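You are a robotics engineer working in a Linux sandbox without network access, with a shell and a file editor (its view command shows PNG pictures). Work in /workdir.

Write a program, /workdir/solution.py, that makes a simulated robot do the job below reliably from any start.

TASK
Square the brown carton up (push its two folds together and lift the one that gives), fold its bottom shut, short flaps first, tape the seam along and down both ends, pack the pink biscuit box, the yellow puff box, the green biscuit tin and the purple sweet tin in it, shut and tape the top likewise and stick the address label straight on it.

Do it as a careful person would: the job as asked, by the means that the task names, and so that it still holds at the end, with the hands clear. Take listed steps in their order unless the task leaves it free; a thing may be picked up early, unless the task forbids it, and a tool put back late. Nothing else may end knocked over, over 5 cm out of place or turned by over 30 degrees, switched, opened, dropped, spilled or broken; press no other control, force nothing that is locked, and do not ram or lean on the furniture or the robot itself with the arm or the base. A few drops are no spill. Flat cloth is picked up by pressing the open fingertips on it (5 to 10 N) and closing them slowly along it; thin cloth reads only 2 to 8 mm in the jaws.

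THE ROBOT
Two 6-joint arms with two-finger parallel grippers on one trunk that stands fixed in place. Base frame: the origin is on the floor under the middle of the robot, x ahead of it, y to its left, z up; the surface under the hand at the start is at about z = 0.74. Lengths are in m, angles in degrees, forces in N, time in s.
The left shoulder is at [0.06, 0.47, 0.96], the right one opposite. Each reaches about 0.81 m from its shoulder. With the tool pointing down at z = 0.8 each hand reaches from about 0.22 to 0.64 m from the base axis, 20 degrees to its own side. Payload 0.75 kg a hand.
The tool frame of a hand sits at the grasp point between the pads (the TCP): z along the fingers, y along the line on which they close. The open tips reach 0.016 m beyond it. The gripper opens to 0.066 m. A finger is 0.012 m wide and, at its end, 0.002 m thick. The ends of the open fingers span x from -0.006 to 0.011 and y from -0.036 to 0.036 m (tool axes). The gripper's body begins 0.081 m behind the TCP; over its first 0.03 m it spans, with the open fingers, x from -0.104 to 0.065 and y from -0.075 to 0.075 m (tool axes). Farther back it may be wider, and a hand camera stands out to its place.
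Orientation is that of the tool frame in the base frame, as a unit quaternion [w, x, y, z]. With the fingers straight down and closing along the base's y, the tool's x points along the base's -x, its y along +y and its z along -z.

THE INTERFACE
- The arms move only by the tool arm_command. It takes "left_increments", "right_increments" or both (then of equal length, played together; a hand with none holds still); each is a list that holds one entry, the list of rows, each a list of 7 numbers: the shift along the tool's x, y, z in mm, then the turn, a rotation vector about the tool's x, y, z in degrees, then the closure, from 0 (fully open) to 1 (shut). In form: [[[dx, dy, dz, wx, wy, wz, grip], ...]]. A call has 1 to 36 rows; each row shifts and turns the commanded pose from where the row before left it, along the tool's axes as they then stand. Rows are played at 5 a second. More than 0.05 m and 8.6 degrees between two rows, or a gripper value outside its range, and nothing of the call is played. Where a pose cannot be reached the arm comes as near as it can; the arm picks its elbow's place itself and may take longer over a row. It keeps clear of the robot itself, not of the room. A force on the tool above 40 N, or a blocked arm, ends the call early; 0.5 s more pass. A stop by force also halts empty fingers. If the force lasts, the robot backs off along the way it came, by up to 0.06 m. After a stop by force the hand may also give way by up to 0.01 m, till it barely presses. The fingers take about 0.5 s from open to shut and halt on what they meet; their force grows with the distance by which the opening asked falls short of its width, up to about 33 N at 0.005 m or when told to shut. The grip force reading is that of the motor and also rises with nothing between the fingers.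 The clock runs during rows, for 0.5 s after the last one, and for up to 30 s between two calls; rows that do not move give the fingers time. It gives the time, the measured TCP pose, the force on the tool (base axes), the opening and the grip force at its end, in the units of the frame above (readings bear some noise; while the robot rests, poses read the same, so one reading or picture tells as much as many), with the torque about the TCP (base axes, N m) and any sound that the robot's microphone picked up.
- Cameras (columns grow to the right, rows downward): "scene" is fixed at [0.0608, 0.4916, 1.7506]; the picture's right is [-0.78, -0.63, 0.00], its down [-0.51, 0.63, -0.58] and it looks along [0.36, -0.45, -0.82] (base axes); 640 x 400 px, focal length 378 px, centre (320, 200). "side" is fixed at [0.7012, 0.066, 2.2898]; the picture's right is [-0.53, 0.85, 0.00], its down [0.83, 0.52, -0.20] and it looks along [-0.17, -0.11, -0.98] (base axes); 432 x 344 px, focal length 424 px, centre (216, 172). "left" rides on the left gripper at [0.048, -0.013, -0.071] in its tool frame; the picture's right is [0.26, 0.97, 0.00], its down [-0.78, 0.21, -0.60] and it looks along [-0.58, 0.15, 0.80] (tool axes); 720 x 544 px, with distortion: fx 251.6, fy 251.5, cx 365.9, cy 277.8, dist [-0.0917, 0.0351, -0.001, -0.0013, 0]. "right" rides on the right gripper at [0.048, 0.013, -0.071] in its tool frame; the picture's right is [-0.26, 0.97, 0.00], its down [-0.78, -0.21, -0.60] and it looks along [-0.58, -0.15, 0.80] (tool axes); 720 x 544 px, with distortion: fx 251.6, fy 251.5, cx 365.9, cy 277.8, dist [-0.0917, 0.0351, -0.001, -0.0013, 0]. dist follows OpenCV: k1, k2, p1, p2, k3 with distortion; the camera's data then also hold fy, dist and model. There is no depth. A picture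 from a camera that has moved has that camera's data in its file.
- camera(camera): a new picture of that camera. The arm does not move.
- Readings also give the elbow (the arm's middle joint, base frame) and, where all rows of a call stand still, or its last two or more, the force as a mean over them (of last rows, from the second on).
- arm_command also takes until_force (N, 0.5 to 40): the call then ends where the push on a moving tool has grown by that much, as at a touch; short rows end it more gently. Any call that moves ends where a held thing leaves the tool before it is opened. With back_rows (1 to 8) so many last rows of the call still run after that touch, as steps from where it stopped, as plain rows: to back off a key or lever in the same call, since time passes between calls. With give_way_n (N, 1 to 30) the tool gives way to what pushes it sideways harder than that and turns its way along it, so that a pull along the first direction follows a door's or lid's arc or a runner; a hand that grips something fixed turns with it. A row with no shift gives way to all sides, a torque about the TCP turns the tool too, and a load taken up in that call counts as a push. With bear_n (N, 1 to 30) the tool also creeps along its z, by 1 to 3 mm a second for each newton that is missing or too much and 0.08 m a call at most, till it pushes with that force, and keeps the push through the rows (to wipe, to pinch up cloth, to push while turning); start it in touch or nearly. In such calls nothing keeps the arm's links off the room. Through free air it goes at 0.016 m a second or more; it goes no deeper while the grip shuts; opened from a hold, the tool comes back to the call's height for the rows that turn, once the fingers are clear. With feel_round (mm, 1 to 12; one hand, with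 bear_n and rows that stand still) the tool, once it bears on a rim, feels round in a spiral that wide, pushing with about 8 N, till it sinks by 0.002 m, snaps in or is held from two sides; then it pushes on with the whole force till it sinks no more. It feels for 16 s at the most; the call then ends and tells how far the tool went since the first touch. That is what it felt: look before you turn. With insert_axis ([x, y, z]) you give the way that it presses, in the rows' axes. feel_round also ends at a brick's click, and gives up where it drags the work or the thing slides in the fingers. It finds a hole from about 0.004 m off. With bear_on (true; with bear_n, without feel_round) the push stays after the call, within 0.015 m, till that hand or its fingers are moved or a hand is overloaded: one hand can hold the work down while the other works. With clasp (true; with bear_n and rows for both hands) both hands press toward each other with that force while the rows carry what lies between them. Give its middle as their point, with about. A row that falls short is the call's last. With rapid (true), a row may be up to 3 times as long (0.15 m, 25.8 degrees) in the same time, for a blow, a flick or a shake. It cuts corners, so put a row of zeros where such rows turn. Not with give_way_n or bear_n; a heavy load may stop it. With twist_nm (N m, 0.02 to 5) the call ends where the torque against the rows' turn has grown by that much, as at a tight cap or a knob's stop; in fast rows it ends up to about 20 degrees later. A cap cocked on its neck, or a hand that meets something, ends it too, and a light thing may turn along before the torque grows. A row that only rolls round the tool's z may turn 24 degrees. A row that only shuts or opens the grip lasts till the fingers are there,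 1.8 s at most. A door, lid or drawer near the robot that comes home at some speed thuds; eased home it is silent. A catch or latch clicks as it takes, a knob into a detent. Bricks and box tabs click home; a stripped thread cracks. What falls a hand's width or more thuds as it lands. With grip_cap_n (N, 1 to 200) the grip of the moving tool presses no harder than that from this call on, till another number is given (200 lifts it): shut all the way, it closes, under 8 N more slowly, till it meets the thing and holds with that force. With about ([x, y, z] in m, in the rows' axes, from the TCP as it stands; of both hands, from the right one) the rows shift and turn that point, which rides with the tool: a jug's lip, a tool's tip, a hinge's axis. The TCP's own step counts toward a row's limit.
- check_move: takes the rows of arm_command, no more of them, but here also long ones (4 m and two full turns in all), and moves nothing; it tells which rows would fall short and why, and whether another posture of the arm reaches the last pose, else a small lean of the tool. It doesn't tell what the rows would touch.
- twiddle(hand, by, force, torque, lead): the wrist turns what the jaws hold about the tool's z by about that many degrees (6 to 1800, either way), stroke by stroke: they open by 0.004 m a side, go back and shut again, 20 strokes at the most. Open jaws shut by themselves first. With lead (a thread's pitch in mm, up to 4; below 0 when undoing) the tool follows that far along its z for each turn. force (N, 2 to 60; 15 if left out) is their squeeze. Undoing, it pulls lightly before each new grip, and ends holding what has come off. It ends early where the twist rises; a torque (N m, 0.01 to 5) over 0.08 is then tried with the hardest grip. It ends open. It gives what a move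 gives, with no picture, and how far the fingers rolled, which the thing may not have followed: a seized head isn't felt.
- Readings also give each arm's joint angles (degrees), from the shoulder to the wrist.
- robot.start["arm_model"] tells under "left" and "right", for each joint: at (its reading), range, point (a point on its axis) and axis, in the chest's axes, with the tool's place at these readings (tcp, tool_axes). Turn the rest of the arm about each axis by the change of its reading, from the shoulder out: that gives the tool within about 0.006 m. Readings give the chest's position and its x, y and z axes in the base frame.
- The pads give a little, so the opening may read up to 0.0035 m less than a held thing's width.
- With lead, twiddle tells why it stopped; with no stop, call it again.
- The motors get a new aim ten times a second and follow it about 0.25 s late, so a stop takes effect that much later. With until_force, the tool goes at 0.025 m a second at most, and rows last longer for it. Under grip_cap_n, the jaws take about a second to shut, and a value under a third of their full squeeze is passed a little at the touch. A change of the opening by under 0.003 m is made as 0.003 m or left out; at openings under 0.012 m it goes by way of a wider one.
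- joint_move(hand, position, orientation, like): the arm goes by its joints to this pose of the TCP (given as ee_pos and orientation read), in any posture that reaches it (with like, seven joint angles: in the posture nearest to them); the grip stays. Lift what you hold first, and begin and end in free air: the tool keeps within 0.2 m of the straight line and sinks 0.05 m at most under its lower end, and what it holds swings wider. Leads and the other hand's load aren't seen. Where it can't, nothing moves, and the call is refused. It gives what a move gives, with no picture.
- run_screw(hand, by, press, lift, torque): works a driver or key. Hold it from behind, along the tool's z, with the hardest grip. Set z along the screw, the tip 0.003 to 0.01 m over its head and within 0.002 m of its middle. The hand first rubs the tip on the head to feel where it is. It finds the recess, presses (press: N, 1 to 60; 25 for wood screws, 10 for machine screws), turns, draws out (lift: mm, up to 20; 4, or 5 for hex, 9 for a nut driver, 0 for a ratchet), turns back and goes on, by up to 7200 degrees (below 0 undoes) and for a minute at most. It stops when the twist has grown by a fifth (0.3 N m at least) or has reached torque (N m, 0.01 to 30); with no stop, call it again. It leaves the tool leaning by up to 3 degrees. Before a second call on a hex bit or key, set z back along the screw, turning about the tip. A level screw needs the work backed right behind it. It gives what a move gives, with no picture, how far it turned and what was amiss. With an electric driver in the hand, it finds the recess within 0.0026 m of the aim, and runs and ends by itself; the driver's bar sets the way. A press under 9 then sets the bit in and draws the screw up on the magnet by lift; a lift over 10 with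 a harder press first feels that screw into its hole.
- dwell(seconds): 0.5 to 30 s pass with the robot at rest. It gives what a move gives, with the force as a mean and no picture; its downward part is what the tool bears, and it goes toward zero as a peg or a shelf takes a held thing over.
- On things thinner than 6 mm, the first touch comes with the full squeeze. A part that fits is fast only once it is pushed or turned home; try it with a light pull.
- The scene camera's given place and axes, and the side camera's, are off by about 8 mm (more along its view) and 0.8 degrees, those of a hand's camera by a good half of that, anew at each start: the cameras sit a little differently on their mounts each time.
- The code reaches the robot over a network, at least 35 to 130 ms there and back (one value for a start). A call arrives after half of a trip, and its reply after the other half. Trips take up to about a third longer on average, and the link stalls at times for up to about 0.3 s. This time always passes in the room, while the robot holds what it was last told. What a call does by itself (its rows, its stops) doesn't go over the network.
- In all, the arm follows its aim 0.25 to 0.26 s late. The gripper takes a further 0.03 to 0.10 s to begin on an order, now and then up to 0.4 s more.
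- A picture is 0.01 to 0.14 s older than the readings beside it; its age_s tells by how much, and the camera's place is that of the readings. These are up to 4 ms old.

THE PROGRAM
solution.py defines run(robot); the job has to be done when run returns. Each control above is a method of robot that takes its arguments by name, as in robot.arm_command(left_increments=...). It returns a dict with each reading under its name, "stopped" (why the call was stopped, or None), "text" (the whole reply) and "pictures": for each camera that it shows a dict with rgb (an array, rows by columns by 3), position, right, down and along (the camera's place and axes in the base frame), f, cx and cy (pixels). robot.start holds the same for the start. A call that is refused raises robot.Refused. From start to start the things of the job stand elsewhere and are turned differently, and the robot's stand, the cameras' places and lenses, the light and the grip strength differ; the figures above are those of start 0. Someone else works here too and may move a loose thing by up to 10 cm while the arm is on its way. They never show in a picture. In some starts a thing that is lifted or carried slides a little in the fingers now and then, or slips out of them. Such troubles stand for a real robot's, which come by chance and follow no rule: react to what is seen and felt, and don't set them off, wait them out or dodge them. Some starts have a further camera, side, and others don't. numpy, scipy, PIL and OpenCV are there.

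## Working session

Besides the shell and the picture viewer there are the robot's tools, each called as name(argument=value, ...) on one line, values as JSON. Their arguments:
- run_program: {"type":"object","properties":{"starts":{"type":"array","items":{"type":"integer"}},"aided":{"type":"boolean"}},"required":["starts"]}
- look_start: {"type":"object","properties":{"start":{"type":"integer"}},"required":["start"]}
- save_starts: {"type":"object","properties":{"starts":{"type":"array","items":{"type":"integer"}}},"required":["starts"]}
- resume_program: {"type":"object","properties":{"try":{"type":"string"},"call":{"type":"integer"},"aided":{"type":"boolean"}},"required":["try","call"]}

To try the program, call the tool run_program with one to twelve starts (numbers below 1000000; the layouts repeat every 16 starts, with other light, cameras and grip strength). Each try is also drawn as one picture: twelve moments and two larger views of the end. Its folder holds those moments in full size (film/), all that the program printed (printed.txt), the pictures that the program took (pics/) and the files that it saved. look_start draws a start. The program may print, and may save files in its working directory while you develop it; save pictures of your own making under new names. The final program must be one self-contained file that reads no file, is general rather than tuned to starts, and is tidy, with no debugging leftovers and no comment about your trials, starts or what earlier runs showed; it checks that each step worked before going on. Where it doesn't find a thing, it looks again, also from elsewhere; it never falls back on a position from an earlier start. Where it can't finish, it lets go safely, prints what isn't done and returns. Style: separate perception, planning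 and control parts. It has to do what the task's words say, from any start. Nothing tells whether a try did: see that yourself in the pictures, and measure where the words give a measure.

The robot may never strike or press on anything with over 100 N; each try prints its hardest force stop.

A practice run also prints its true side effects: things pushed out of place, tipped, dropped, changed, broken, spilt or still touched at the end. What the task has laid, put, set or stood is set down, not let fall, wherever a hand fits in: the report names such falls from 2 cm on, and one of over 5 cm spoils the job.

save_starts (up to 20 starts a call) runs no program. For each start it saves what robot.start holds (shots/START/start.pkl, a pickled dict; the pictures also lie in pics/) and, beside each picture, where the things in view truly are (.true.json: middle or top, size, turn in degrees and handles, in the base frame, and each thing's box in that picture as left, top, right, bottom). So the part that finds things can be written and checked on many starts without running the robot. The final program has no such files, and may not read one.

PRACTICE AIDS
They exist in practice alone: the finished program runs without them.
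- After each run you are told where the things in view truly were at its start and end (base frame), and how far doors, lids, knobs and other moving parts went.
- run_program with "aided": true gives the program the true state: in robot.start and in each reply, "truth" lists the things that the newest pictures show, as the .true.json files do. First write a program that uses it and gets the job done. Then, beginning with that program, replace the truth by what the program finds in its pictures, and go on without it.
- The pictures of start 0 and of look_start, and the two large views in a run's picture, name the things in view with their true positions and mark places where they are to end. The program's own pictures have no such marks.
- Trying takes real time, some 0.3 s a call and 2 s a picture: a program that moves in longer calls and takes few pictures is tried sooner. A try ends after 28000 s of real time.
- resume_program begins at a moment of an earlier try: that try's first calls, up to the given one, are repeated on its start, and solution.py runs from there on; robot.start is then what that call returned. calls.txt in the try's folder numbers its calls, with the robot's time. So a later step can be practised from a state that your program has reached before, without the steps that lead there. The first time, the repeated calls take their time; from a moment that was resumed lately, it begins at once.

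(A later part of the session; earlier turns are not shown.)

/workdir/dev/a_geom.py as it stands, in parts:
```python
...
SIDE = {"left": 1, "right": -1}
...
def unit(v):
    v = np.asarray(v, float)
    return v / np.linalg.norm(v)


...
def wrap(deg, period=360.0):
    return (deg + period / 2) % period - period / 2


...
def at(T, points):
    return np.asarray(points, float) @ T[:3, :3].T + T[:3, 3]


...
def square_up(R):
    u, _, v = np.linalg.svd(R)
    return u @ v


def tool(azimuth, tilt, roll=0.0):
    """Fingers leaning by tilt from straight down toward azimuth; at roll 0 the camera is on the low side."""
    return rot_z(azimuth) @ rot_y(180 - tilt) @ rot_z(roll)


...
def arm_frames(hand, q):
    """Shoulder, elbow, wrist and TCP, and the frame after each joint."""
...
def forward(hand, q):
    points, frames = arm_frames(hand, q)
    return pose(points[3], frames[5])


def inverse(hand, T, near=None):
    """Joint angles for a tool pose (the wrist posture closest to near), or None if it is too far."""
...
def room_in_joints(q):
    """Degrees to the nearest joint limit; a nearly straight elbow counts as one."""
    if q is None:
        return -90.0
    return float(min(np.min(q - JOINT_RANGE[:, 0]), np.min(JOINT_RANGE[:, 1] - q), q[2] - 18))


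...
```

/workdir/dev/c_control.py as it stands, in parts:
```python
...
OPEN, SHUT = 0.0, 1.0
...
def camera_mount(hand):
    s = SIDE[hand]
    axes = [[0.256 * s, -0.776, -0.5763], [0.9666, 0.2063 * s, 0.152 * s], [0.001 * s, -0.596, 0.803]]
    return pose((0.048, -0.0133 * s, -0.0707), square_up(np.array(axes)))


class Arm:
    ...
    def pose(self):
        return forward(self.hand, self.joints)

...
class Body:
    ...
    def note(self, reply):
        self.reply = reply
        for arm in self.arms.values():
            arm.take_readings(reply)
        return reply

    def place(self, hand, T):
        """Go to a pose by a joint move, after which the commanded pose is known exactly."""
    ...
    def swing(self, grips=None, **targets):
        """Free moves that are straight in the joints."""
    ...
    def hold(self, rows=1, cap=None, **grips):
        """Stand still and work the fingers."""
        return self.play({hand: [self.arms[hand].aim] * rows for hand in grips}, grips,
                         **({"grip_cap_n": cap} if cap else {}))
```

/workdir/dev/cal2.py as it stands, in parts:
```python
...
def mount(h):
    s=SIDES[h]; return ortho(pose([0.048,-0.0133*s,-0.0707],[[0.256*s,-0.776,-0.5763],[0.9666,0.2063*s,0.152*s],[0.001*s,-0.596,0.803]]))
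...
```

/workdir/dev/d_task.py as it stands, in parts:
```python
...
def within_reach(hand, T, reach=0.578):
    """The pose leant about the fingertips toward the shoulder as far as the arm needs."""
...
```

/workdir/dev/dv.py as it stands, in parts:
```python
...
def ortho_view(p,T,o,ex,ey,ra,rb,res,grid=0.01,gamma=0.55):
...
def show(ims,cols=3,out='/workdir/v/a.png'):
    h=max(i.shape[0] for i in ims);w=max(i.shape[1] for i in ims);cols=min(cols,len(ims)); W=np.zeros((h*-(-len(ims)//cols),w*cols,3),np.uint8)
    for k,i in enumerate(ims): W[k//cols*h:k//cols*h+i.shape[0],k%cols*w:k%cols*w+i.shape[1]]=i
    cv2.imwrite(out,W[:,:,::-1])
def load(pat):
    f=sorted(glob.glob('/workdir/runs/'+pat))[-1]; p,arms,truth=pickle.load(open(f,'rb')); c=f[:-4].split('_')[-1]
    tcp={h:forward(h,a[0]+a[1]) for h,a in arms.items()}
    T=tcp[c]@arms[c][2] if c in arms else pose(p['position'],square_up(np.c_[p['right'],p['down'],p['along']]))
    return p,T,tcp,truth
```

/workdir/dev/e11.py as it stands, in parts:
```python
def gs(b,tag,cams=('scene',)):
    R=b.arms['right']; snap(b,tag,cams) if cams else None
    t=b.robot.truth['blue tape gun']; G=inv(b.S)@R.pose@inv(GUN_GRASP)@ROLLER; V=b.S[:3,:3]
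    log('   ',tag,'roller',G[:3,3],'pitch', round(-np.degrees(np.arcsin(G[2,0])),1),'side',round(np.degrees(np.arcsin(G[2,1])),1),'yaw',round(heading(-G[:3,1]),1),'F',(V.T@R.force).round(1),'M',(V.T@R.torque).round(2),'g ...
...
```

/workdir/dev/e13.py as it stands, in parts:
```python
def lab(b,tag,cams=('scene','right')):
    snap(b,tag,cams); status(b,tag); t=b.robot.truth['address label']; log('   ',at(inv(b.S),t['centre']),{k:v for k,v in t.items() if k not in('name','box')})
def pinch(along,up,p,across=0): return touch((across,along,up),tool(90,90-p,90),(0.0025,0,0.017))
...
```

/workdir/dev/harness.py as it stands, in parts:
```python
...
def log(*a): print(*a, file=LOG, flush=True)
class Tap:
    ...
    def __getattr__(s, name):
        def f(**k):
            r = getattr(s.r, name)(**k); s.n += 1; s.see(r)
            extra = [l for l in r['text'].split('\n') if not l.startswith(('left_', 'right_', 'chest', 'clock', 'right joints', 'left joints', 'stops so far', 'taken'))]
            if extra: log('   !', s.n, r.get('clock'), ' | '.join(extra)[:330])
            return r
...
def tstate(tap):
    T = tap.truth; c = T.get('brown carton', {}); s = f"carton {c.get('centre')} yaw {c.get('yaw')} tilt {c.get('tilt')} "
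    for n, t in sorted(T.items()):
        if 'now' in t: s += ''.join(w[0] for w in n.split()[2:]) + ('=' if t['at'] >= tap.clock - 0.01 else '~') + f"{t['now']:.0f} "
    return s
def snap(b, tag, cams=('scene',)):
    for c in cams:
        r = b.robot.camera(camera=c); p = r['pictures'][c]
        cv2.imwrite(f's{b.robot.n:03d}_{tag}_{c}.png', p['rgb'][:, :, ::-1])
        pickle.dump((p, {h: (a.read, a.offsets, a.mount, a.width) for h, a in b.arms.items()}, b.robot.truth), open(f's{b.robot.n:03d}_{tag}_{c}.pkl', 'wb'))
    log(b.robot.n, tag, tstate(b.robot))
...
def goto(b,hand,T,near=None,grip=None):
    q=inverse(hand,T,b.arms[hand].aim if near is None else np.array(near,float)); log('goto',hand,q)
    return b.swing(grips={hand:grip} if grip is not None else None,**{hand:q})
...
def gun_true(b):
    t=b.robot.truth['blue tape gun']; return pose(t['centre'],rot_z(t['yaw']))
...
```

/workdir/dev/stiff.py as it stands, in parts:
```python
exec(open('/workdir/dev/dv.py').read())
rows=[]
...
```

View /workdir/v/a.png

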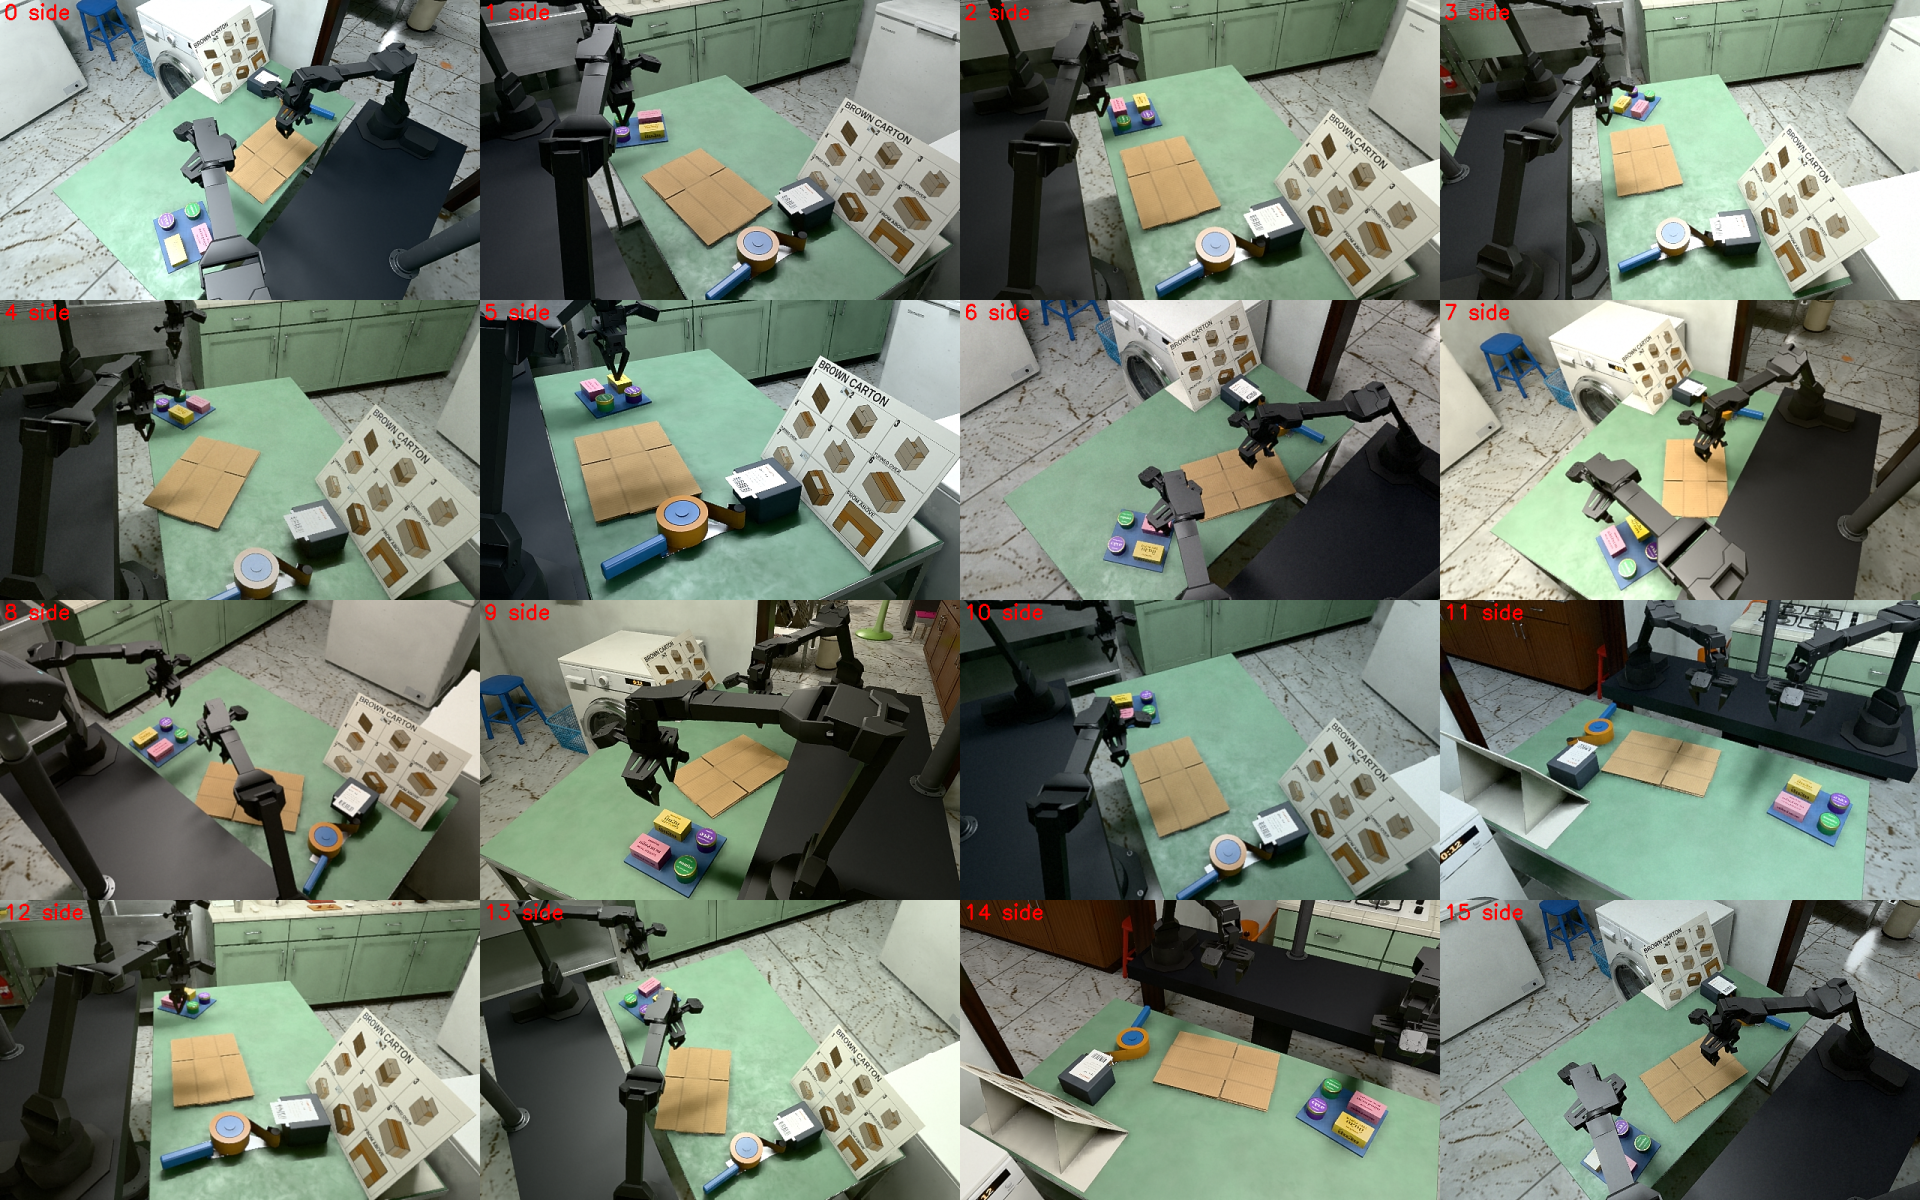

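```bash
cd /workdir; cat > /tmp/m.py <<'EOF'
exec(open('/workdir/dev/dv.py').read())
import json
ims=[]
for s in range(16):
    st=pickle.load(open(f'/workdir/shots/{s}/start.pkl','rb')); p=st['pictures']['side']
    T=pose(p['position'],square_up(np.c_[p['right'],p['down'],p['along']]))
    im=ortho_view(p,T,(0,0,0.76),-Y,X,(-0.62,0.66),(0.1,0.92),0.0027,0.1,0.8); cv2.putText(im,str(s),(15,40),0,0.9,(255,0,0),2); ims.append(im)
    tr={}
    for c in ('scene','side','left','right'):
        j=json.load(open(f'/workdir/shots/{s}/pics/000_{c}.true.json'))
        for t in (j if isinstance(j,list) else j.get('things',j.get('truth'))): tr[t['name']]=t
    print(s,*[f"{n.split()[-1]} {tr[n]['centre'][:2]} {tr[n]['yaw']:.0f}" for n in ('brown carton','order board','address label','blue tape gun') if n in tr], 'L',st['left_ee_pos'],'R',st['right_ee_pos'])
show(ims,4)
EOF
python3 /tmp/m.py
```

```text
0 carton [0.378, -0.036] -94 board [0.403, 0.344] -27 label [0.613, -0.431] -90 L [0.3467, 0.2324, 1.0751] R [0.2827, -0.0558, 1.0533]
1 carton [0.481, 0.003] -82 board [0.437, 0.348] 162 label [0.674, -0.299] -92 L [0.3383, 0.285, 1.0732] R [0.2871, -0.0325, 1.0719]
2 carton [0.45, 0.045] -90 board [0.42, 0.345] -90 label [0.654, -0.345] -90 L [0.3913, 0.3469, 1.0332] R [0.2883, -0.0158, 1.0743]
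3 carton [0.458, 0.082] -90 board [0.479, 0.369] 55 label [0.666, -0.426] -98 L [0.348, 0.3507, 1.0191] R [0.3521, -0.016, 0.9967]
4 carton [0.497, 0.041] -128 board [0.435, 0.394] 125 label [0.663, -0.33] -89 L [0.4309, 0.3342, 1.0312] R [0.2877, 0.0069, 0.9488]
5 carton [0.361, 0.01] -92 board [0.402, 0.322] -81 label [0.57, -0.331] -89 L [0.4114, 0.2972, 0.9919] R [0.3489, -0.0495, 1.0075]
6 carton [0.471, 0.01] -116 board [0.503, 0.346] 33 label [0.673, -0.36] -92 L [0.3309, 0.3116, 1.0773] R [0.3505, -0.0358, 0.9838]
7 carton [0.311, 0.059] -63 board [0.394, 0.354] 152 label [0.568, -0.416] -97 L [0.4028, 0.3545, 1.005] R [0.2867, 0.0153, 0.9488]
8 carton [0.342, 0.026] -60 board [0.333, 0.399] 0 label [0.558, -0.341] -89 L [0.3249, 0.3074, 1.0313] R [0.2878, -0.0039, 1.008]
9 carton [0.401, 0.11] -117 board [0.384, 0.394] 173 label [0.565, -0.326] -85 L [0.3683, 0.4393, 1.0127] R [0.2868, 0.0049, 0.9482]
10 carton [0.45, 0.045] -90 board [0.409, 0.381] -11 label [0.654, -0.345] -90 L [0.3728, 0.4094, 1.0238] R [0.2876, -0.0073, 0.9489]
11 carton [0.397, -0.093] -82 board [0.401, 0.339] 80 label [0.575, -0.398] -90 L [0.3612, 0.2092, 1.0035] R [0.3509, -0.0337, 0.9828]
12 carton [0.423, -0.004] -90 label [0.619, -0.403] -93 L [0.3858, 0.3138, 1.0769] R [0.3477, -0.0547, 0.9847]
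13 carton [0.436, -0.028] -121 board [0.399, 0.397] -158 label [0.619, -0.408] -88 L [0.3691, 0.3174, 1.0439] R [0.3506, -0.0347, 0.9977]
14 carton [0.433, 0.021] -81 board [0.448, 0.344] -103 label [0.669, -0.38] -92 L [0.4384, 0.4004, 0.9989] R [0.3428, -0.0816, 1.0206]
15 carton [0.478, 0.012] -100 board [0.431, 0.341] -80 label [0.667, -0.483] -92 L [0.4202, 0.3348, 1.0577] R [0.3504, -0.0422, 1.0057]
```

View /workdir/v/a.png

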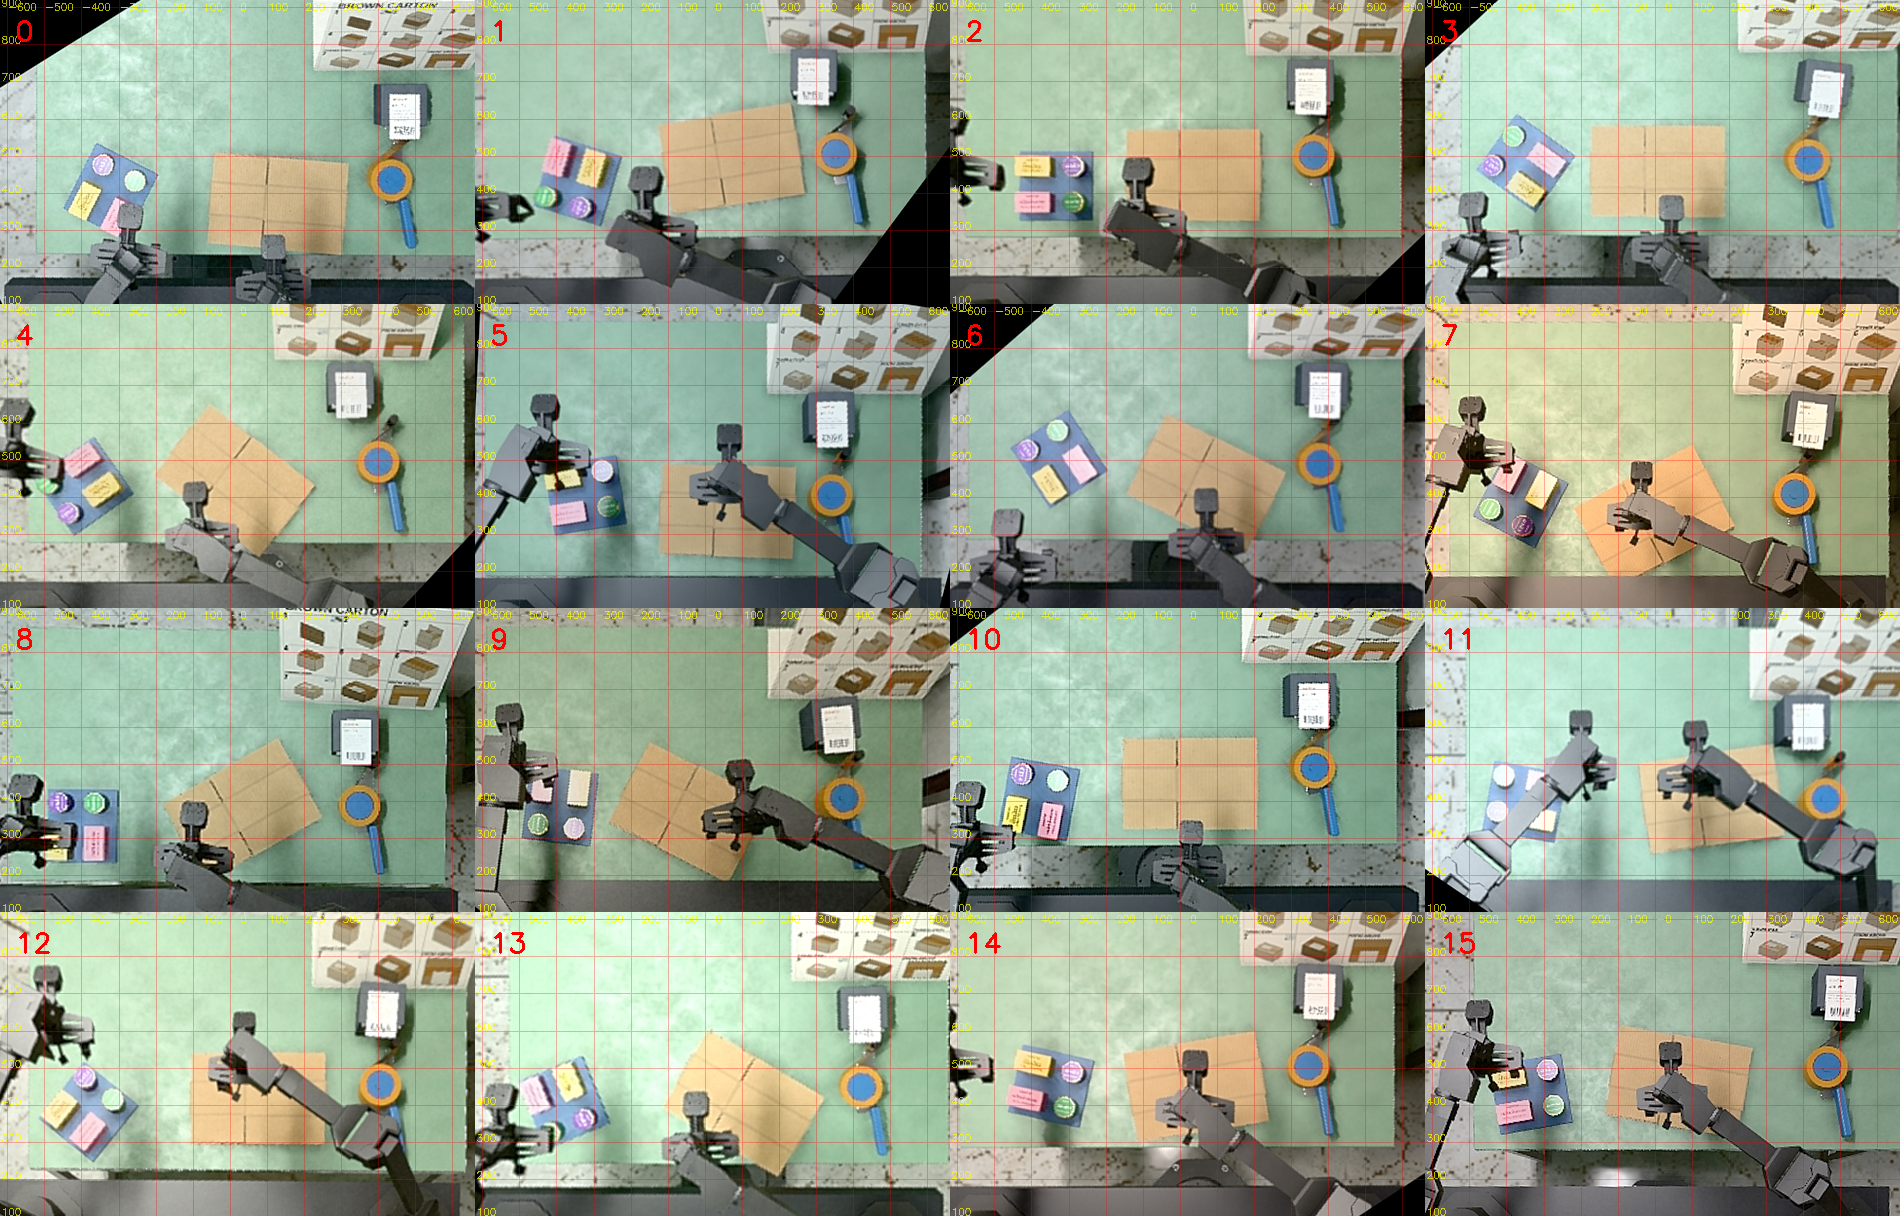

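```bash
cd /workdir/dev; python3 cal2.py 2>&1 | cut -c1-200 | head -60; python3 - <<'EOF'
import pickle,numpy as np
np.set_printoptions(precision=0,suppress=True,linewidth=200)
D=pickle.load(open('/workdir/dev/cal.pkl','rb'))
for h in ('left','right'):
    q=np.array([d['q'] for d in D[2] if d['h']==h]); print(h,len(q),q.min(0),q.max(0))
EOF
```

```text
numpy/_core/fromnumeric.py:3860: RuntimeWarning: Mean of empty slice.
  return _methods._mean(a, axis=axis, dtype=dtype,
numpy/_core/_methods.py:136: RuntimeWarning: invalid value encountered in divide
  ret = um.true_divide(
2 left ['off', 'cam'] med [0.38 0.93 1.38 0.55 0.25 0.24] max [2.03 4.44 7.27 2.53 0.9  0.5 ]
2 left ['off', 'cam', 'k'] med [0.25 0.83 1.34 0.51 0.22 0.15] max [2.79 4.91 6.16 2.59 0.72 0.48]
    off [ 1.33  1.1  -0.59 -4.19  0.18 -2.58]
    cam [ 3.12  2.85  3.82 -0.24  0.03  0.03]
    k [ 0.   -0.08  0.03  0.35 -0.06  0.21]
2 left ['off', 'cam', 'k', 'b', 'dir', 'gain', 'base'] med [0.32 0.47 1.25 0.48 0.16 0.11] max [1.19 1.91 6.14 1.92 0.63 0.3 ]
    off [ 0.71  1.19  0.28 -4.47  0.18 -2.84]
    cam [ 2.01  3.03  4.13 -0.09  0.19  0.19]
    k [-0.   -0.17  0.12  0.18  0.33 -0.02]
    b [-0.    0.19  0.04 -0.09 -0.05 -0.16]
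    dir [-0.04 -0.05 -0.01  0.04 -0.    0.01]
    gain [ 0.61  0.45 -0.33 -0.43 -0.06  0.09]
    base [ 2.68 -2.01 -1.81 -1.    0.21 -0.03]
2 right ['off', 'cam'] med [0.65 0.55 0.56 0.31 0.23 0.23] max [3.77 2.48 6.52 2.28 2.21 0.63]
2 right ['off', 'cam', 'k'] med [0.38 0.43 0.73 0.25 0.23 0.13] max [2.36 1.63 5.99 2.28 1.96 0.61]
    off [-0.91  0.75 -0.33  1.18  1.98 -0.3 ]
    cam [-2.6   5.91  6.86  0.99  0.01  0.08]
    k [-0.    0.03 -0.28 -0.74 -0.16 -0.05]
2 right ['off', 'cam', 'k', 'b', 'dir', 'gain', 'base'] med [0.39 0.36 0.31 0.22 0.21 0.15] max [1.58 2.4  3.96 2.7  2.15 0.49]
    off [-0.47  1.01  0.38  1.17  1.66 -0.15]
    cam [-2.31  6.59  4.52  0.77 -0.1   0.  ]
    k [-0.   -0.27  0.17 -0.32 -0.48 -0.01]
    b [-0.    0.16  0.06  0.1  -0.07 -0.44]
    dir [-0.02 -0.01  0.01  0.04  0.01  0.01]
    gain [-0.12  1.55 -0.37  0.25 -0.23  0.21]
    base [ 7.57  2.68 -0.23  0.15  0.15 -0.02]
Traceback (most recent call last):
  File "/workdir/dev/cal2.py", line 41, in <module>
    run(st,h,['off','cam'],0); run(st,h,['off','cam','k'],1); run(st,h,['off','cam','k','b','dir','gain','base'],st==2)
    ~~~^^^^^^^^^^^^^^^^^^^^^^
  File "/workdir/dev/cal2.py", line 35, in run
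    print(st,h,use,'med',np.median(abs(R),0),'max',abs(R).max(0))
                                                   ~~~~~~~~~~^^^
ValueError: zero-size array to reduction operation maximum which has no identity
left 22 [  11.   -1.   37. -145.   22. -141.] [ 86.  59. 137.  70.  90. 133.]
right 22 [  10.    3.   28. -106.   36. -149.] [ 81.  56. 131.  84.  89. 140.]
```

```bash
cd /workdir; python3 dev/mont.py $(ls runs/065_start2/s*over_left.png | head -3) runs/073_start2/s*look_right.png $(ls runs/065_start2/s*out_left.png | tail -1) shots/7/pics/000_left.png -c 3 -s 0.8 -r; ls runs/*/s*_left.pkl runs/*/s*_right.pkl | wc -l
```

```text
148
```

View /workdir/v/a.png

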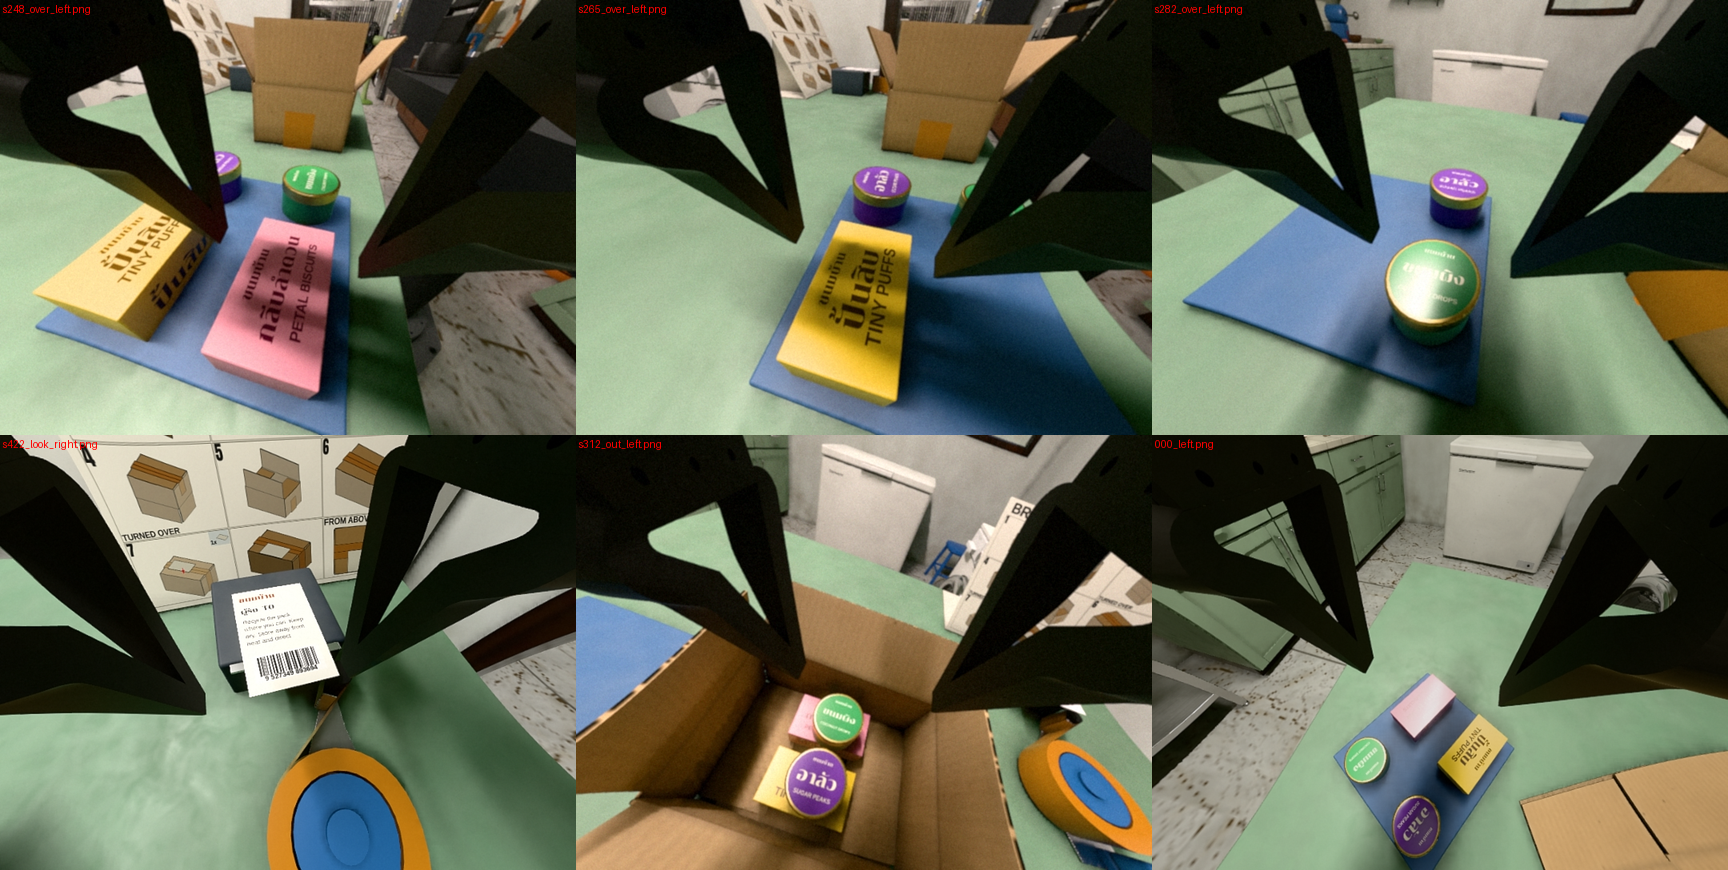

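```bash
cd /workdir/dev; cat > /tmp/gen.py <<'EOF'
exec(open('/workdir/dev/dv.py').read())
HP=np.array([(x,y,0.017) for x in(-0.003,0.008) for y in(-0.036,0.036)]+[(x,y,-0.081) for x in(-0.03,0.03) for y in(-0.075,0.075)]+[(-0.115,y,z) for y in(-0.03,0.03) for z in(-0.089,-0.15)]+[(0.065,0,-0.07)])
def low(h,q): return at(forward(h,q),HP)[:,2].min()
def ok(h,q):
    if room_in_joints(q)<9: return False
    (p0,p1,p2,p3),_=arm_frames(h,q); P=at(forward(h,q),HP)
    return p2[2]>0.95 and P[:,2].min()>0.86 and P[:,0].max()<0.62 and P[:,0].min()>0.2 and np.linalg.norm(p2-p0)<0.575 and p2[0]>0.17 and np.hypot(*(p2-p0)[:2])>0.2 and (P[:,1]*SIDE[h]).min()>-0.12
rng=np.random.default_rng(1); out={}
for h in SIDE:
    C=[]
    while len(C)<500:
        R=tool(rng.uniform(-180,180),rng.uniform(0,50),rng.uniform(-180,180)); m=camera_mount(h)
        d=R@m[:3,:3]@unit((rng.uniform(-0.3,0.3),rng.uniform(0.35,0.6),1))
        if d[2]>-0.75: continue
        T=pose(np.array((0.40,-0.03,0.75))-d*rng.uniform(0.22,0.34)-R@m[:3,3],R)
        for near in ((0,0,90,0,80,0),(0,0,90,0,-500,0)):
            q=inverse(h,T,np.array(near,float))
            if ok(h,q) and abs(q[4])>15: C.append(q)
    C=np.array(C); W=np.array([3,3,2,1,2,0.7]); sel=[0]
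    while len(sel)<16: sel.append(np.min([np.linalg.norm((C-C[i])*W,axis=1) for i in sel],0).argmax())
    q=np.array([20,0,100,0,80,20.]); left=list(sel); path=[]
    def lowest(a,b): return min(low(h,a+(b-a)*t) for t in np.linspace(0,1,15))
    def far(a,b): return max(at(forward(h,a+(b-a)*t),HP)[:,0].max() for t in np.linspace(0,1,15))
    while left:
        i=min(left,key=lambda i:np.abs(C[i]-q).sum()+1e4*max(0,0.845-lowest(q,C[i]))+1e4*max(0,far(q,C[i])-0.68)); left.remove(i); print(h,C[i].round(),round(lowest(q,C[i]),3),round(far(q,C[i]),2)); q=C[i]; path.append(q.round().astype(int).tolist())
    print(lowest(q,np.array([20,0,100,0,80,20.])))
    out[h]=path
pickle.dump(out,open('/tmp/calposes.pkl','wb'))
print(forward('left',np.array([20,0,100,0,80,20.])))
EOF
python3 /tmp/gen.py
```

```text
left [ 51.  18. 100.  58.  60.  28.] 0.921 0.51
left [56. 36. 79. 50. 43. 38.] 0.864 0.45
left [50. 44. 59. 43. 90. 53.] 0.864 0.47
left [ 54.  30.  77.  10.  99. -20.] 0.888 0.47
left [ 58.  45.  48. -39.  99. -61.] 0.894 0.48
left [ 47.  34.  71. -32.  67. -86.] 0.908 0.54
left [  45.   27.   87.  -29.   30. -117.] 0.901 0.54
left [  53.   50.   51.   -9.   34. -160.] 0.894 0.55
left [ 67.  29.  94. -55.  67. -29.] 0.849 0.54
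left [  40.   46.   55. -164.  -39.   21.] 0.864 0.59
left [  50.   44.   59. -137.  -90. -127.] 0.876 0.59
left [ 57.  52.  49. 138. -58.  46.] 0.866 0.6
left [ 53.  40.  74. 144. -23.  55.] 0.863 0.54
left [ 61.  31.  78. 129. -70.  90.] 0.863 0.52
left [ 51.  42.  55. 154. -95. 117.] 0.919 0.51
left [ 41.  48.  60.  42.  33. 164.] 0.861 0.65
0.8609998161258421
right [ 38.  14. 107.  40.  76.  -4.] 0.895 0.51
right [ 44.  46.  63.  35. 104.   2.] 0.861 0.49
right [ 66.  25.  94. -41.  88. -25.] 0.848 0.49
right [ 52.  49.  51. -38.  92. -84.] 0.884 0.52
right [  64.   48.   58.  -45.   48. -155.] 0.867 0.52
right [  36.   35.   74.  -14.   35. -150.] 0.867 0.6
right [ 43.  18. 102. -59.  30. -84.] 0.89 0.6
right [  51.   34.   82. -124.  -47. -102.] 0.878 0.54
right [  57.   40.   60. -153.  -90. -110.] 0.878 0.44
right [  37.   35.   76. -164.  -24.    6.] 0.888 0.59
right [ 66.  31.  85. 159. -21.  -6.] 0.885 0.59
right [ 50.  43.  55. 148. -49.  30.] 0.885 0.57
right [ 42.  39.  65. 161. -93. 102.] 0.879 0.57
right [ 62.  20. 101. 124. -66. 119.] 0.879 0.53
right [55. 28. 97. 65. 35. 36.] 0.862 0.46
right [ 54.  38.  75.  11.  29. 164.] 0.858 0.47
0.8753118882180386
[[-1.     0.     0.     0.394]
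 [ 0.     1.    -0.     0.348]
 [-0.    -0.    -1.     1.008]
 [ 0.     0.     0.     1.   ]]
```

```bash
cd /workdir/dev; python3 - <<'EOF'
import pickle
P=pickle.load(open('/tmp/calposes.pkl','rb'))
open('/workdir/dev/e14.py','w').write('POSES='+repr(P)+'''
def peer(b,hand,target,dist,R): return pose(np.asarray(target)-R@(b.arms[hand].mount[:3,3]+dist*unit((-0.25,0,1))),R)
def experiment(b):
    D=[]; park=np.array([20,0,100,0,80,20.])
    def shot(h,tag):
        b.hold(1,**{h:OPEN}); p=b.robot.camera(camera=h)['pictures'][h]; b.note(b.robot.last)
        D.append(dict(hand=h,tag=tag,picture=p,read=b.arms[h].read.copy(),lean=b.arms[h].lean.copy(),truth=dict(b.robot.truth)))
    for h in SIDE: b.place(h,forward(h,park))
    for h in SIDE:
        shot(h,'park')
        for q in POSES[h]: b.swing(**{h:np.array(q,float)}); shot(h,'cal')
        b.swing(**{h:park})
    T=b.robot.truth
    for n,az in (('pink biscuit box',None),('yellow puff box',None),('green biscuit tin',0),('purple sweet tin',-30)):
        t=T[n]; az=wrap(t['yaw']+40,180)-40 if az is None else az
        goto(b,'left',within_reach('left',peer(b,'left',t['centre'],0.19,tool(az,0)))); shot('left',n)
    b.swing(left=park)
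    if 'blue tape gun' in T:
        for az in (10,-30):
            goto(b,'right',peer(b,'right',at(gun_true(b),(-0.03,0,0)),0.25,tool(az,0))); shot('right','gun')
    for tilt,dist in ((25,0.2),(35,0.16)):
        goto(b,'right',within_reach('right',peer(b,'right',T['address label']['centre'],dist,tool(0,tilt)))); shot('right','label')
    b.swing(right=park)
    pickle.dump(D,open('data.pkl','wb')); log('done')
''')
EOF
sed -i "s/r = getattr(s.r, name)(\*\*k); s.n += 1; s.see(r)/r = getattr(s.r, name)(**k); s.n += 1; s.see(r); s.last = r/" harness.py
./mk e14.py; python3 - <<'EOF'
import pickle
st=pickle.load(open('/workdir/shots/2/start.pkl','rb')); print(st.keys()); print({k:v for k,v in st['pictures']['left'].items() if k!='rgb'})
p,a,t=pickle.load(open('/workdir/runs/074_start2/s483_end_left.pkl','rb')); print({k:v for k,v in p.items() if k!='rgb'}); print(t['blue tape gun']); print(t['label feeder']); print(t['green biscuit tin']); print(t['brown carton'])
EOF
```

```text
dict_keys(['stopped', 'text', 'clock', 'left_ee_pos', 'left_orientation', 'left_wrist_force', 'left_ft_torque', 'left_width', 'left_grip_force', 'left_joint angles', 'left_elbow', 'right_ee_pos', 'right_orientation', 'right_wrist_force', 'right_ft_torque', 'right_width', 'right_grip_force', 'right_joint angles', 'right_elbow', 'chest position', 'chest axes', 'pictures', 'arm_model'])
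{'position': array([0.3445, 0.3326, 1.1048]), 'right': array([-0.2556,  0.9667,  0.0071]), 'down': array([0.7834, 0.2029, 0.5875]), 'along': array([ 0.5666,  0.1557, -0.8092]), 'f': 251.6, 'cx': 365.9, 'cy': 277.8, 'fy': 251.5, 'dist': array([-0.0917,  0.0351, -0.001 , -0.0013,  0.    ]), 'model': 'radial', 'age_s': 0.041}
{'position': array([0.3015, 0.0076, 1.005 ]), 'right': array([ 0.5154,  0.8541, -0.0703]), 'down': array([ 0.7214, -0.3881,  0.5735]), 'along': array([ 0.4625, -0.3463, -0.8162]), 'f': 251.6, 'cx': 365.9, 'cy': 277.8, 'fy': 251.5, 'dist': array([-0.0917,  0.0351, -0.001 , -0.0013,  0.    ]), 'model': 'radial', 'age_s': 0.031}
{'name': 'blue tape gun', 'centre': [0.459, -0.367, 0.769], 'size': [0.307, 0.125, 0.058], 'yaw': 9.0, 'tilt': 0, 'foot_top_z': [0.74, 0.798], 'handles': [[0.369, -0.4, 0.769]], 'at': 631.2}
{'name': 'label feeder', 'centre': [0.68, -0.345, 0.777], 'size': [0.12, 0.118, 0.075], 'yaw': -90.0, 'tilt': 0, 'foot_top_z': [0.74, 0.815], 'at': 631.2}
{'name': 'green biscuit tin', 'centre': [0.457, -0.019, 0.802], 'size': [0.056, 0.056, 0.037], 'yaw': -49.0, 'tilt': 0, 'foot_top_z': [0.783, 0.82], 'at': 599.0}
{'name': 'brown carton', 'centre': [0.531, -0.031, 0.79], 'size': [0.22, 0.096, 0.004], 'yaw': -49.0, 'tilt': 90, 'foot_top_z': [0.742, 0.838], 'at': 631.2}
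```

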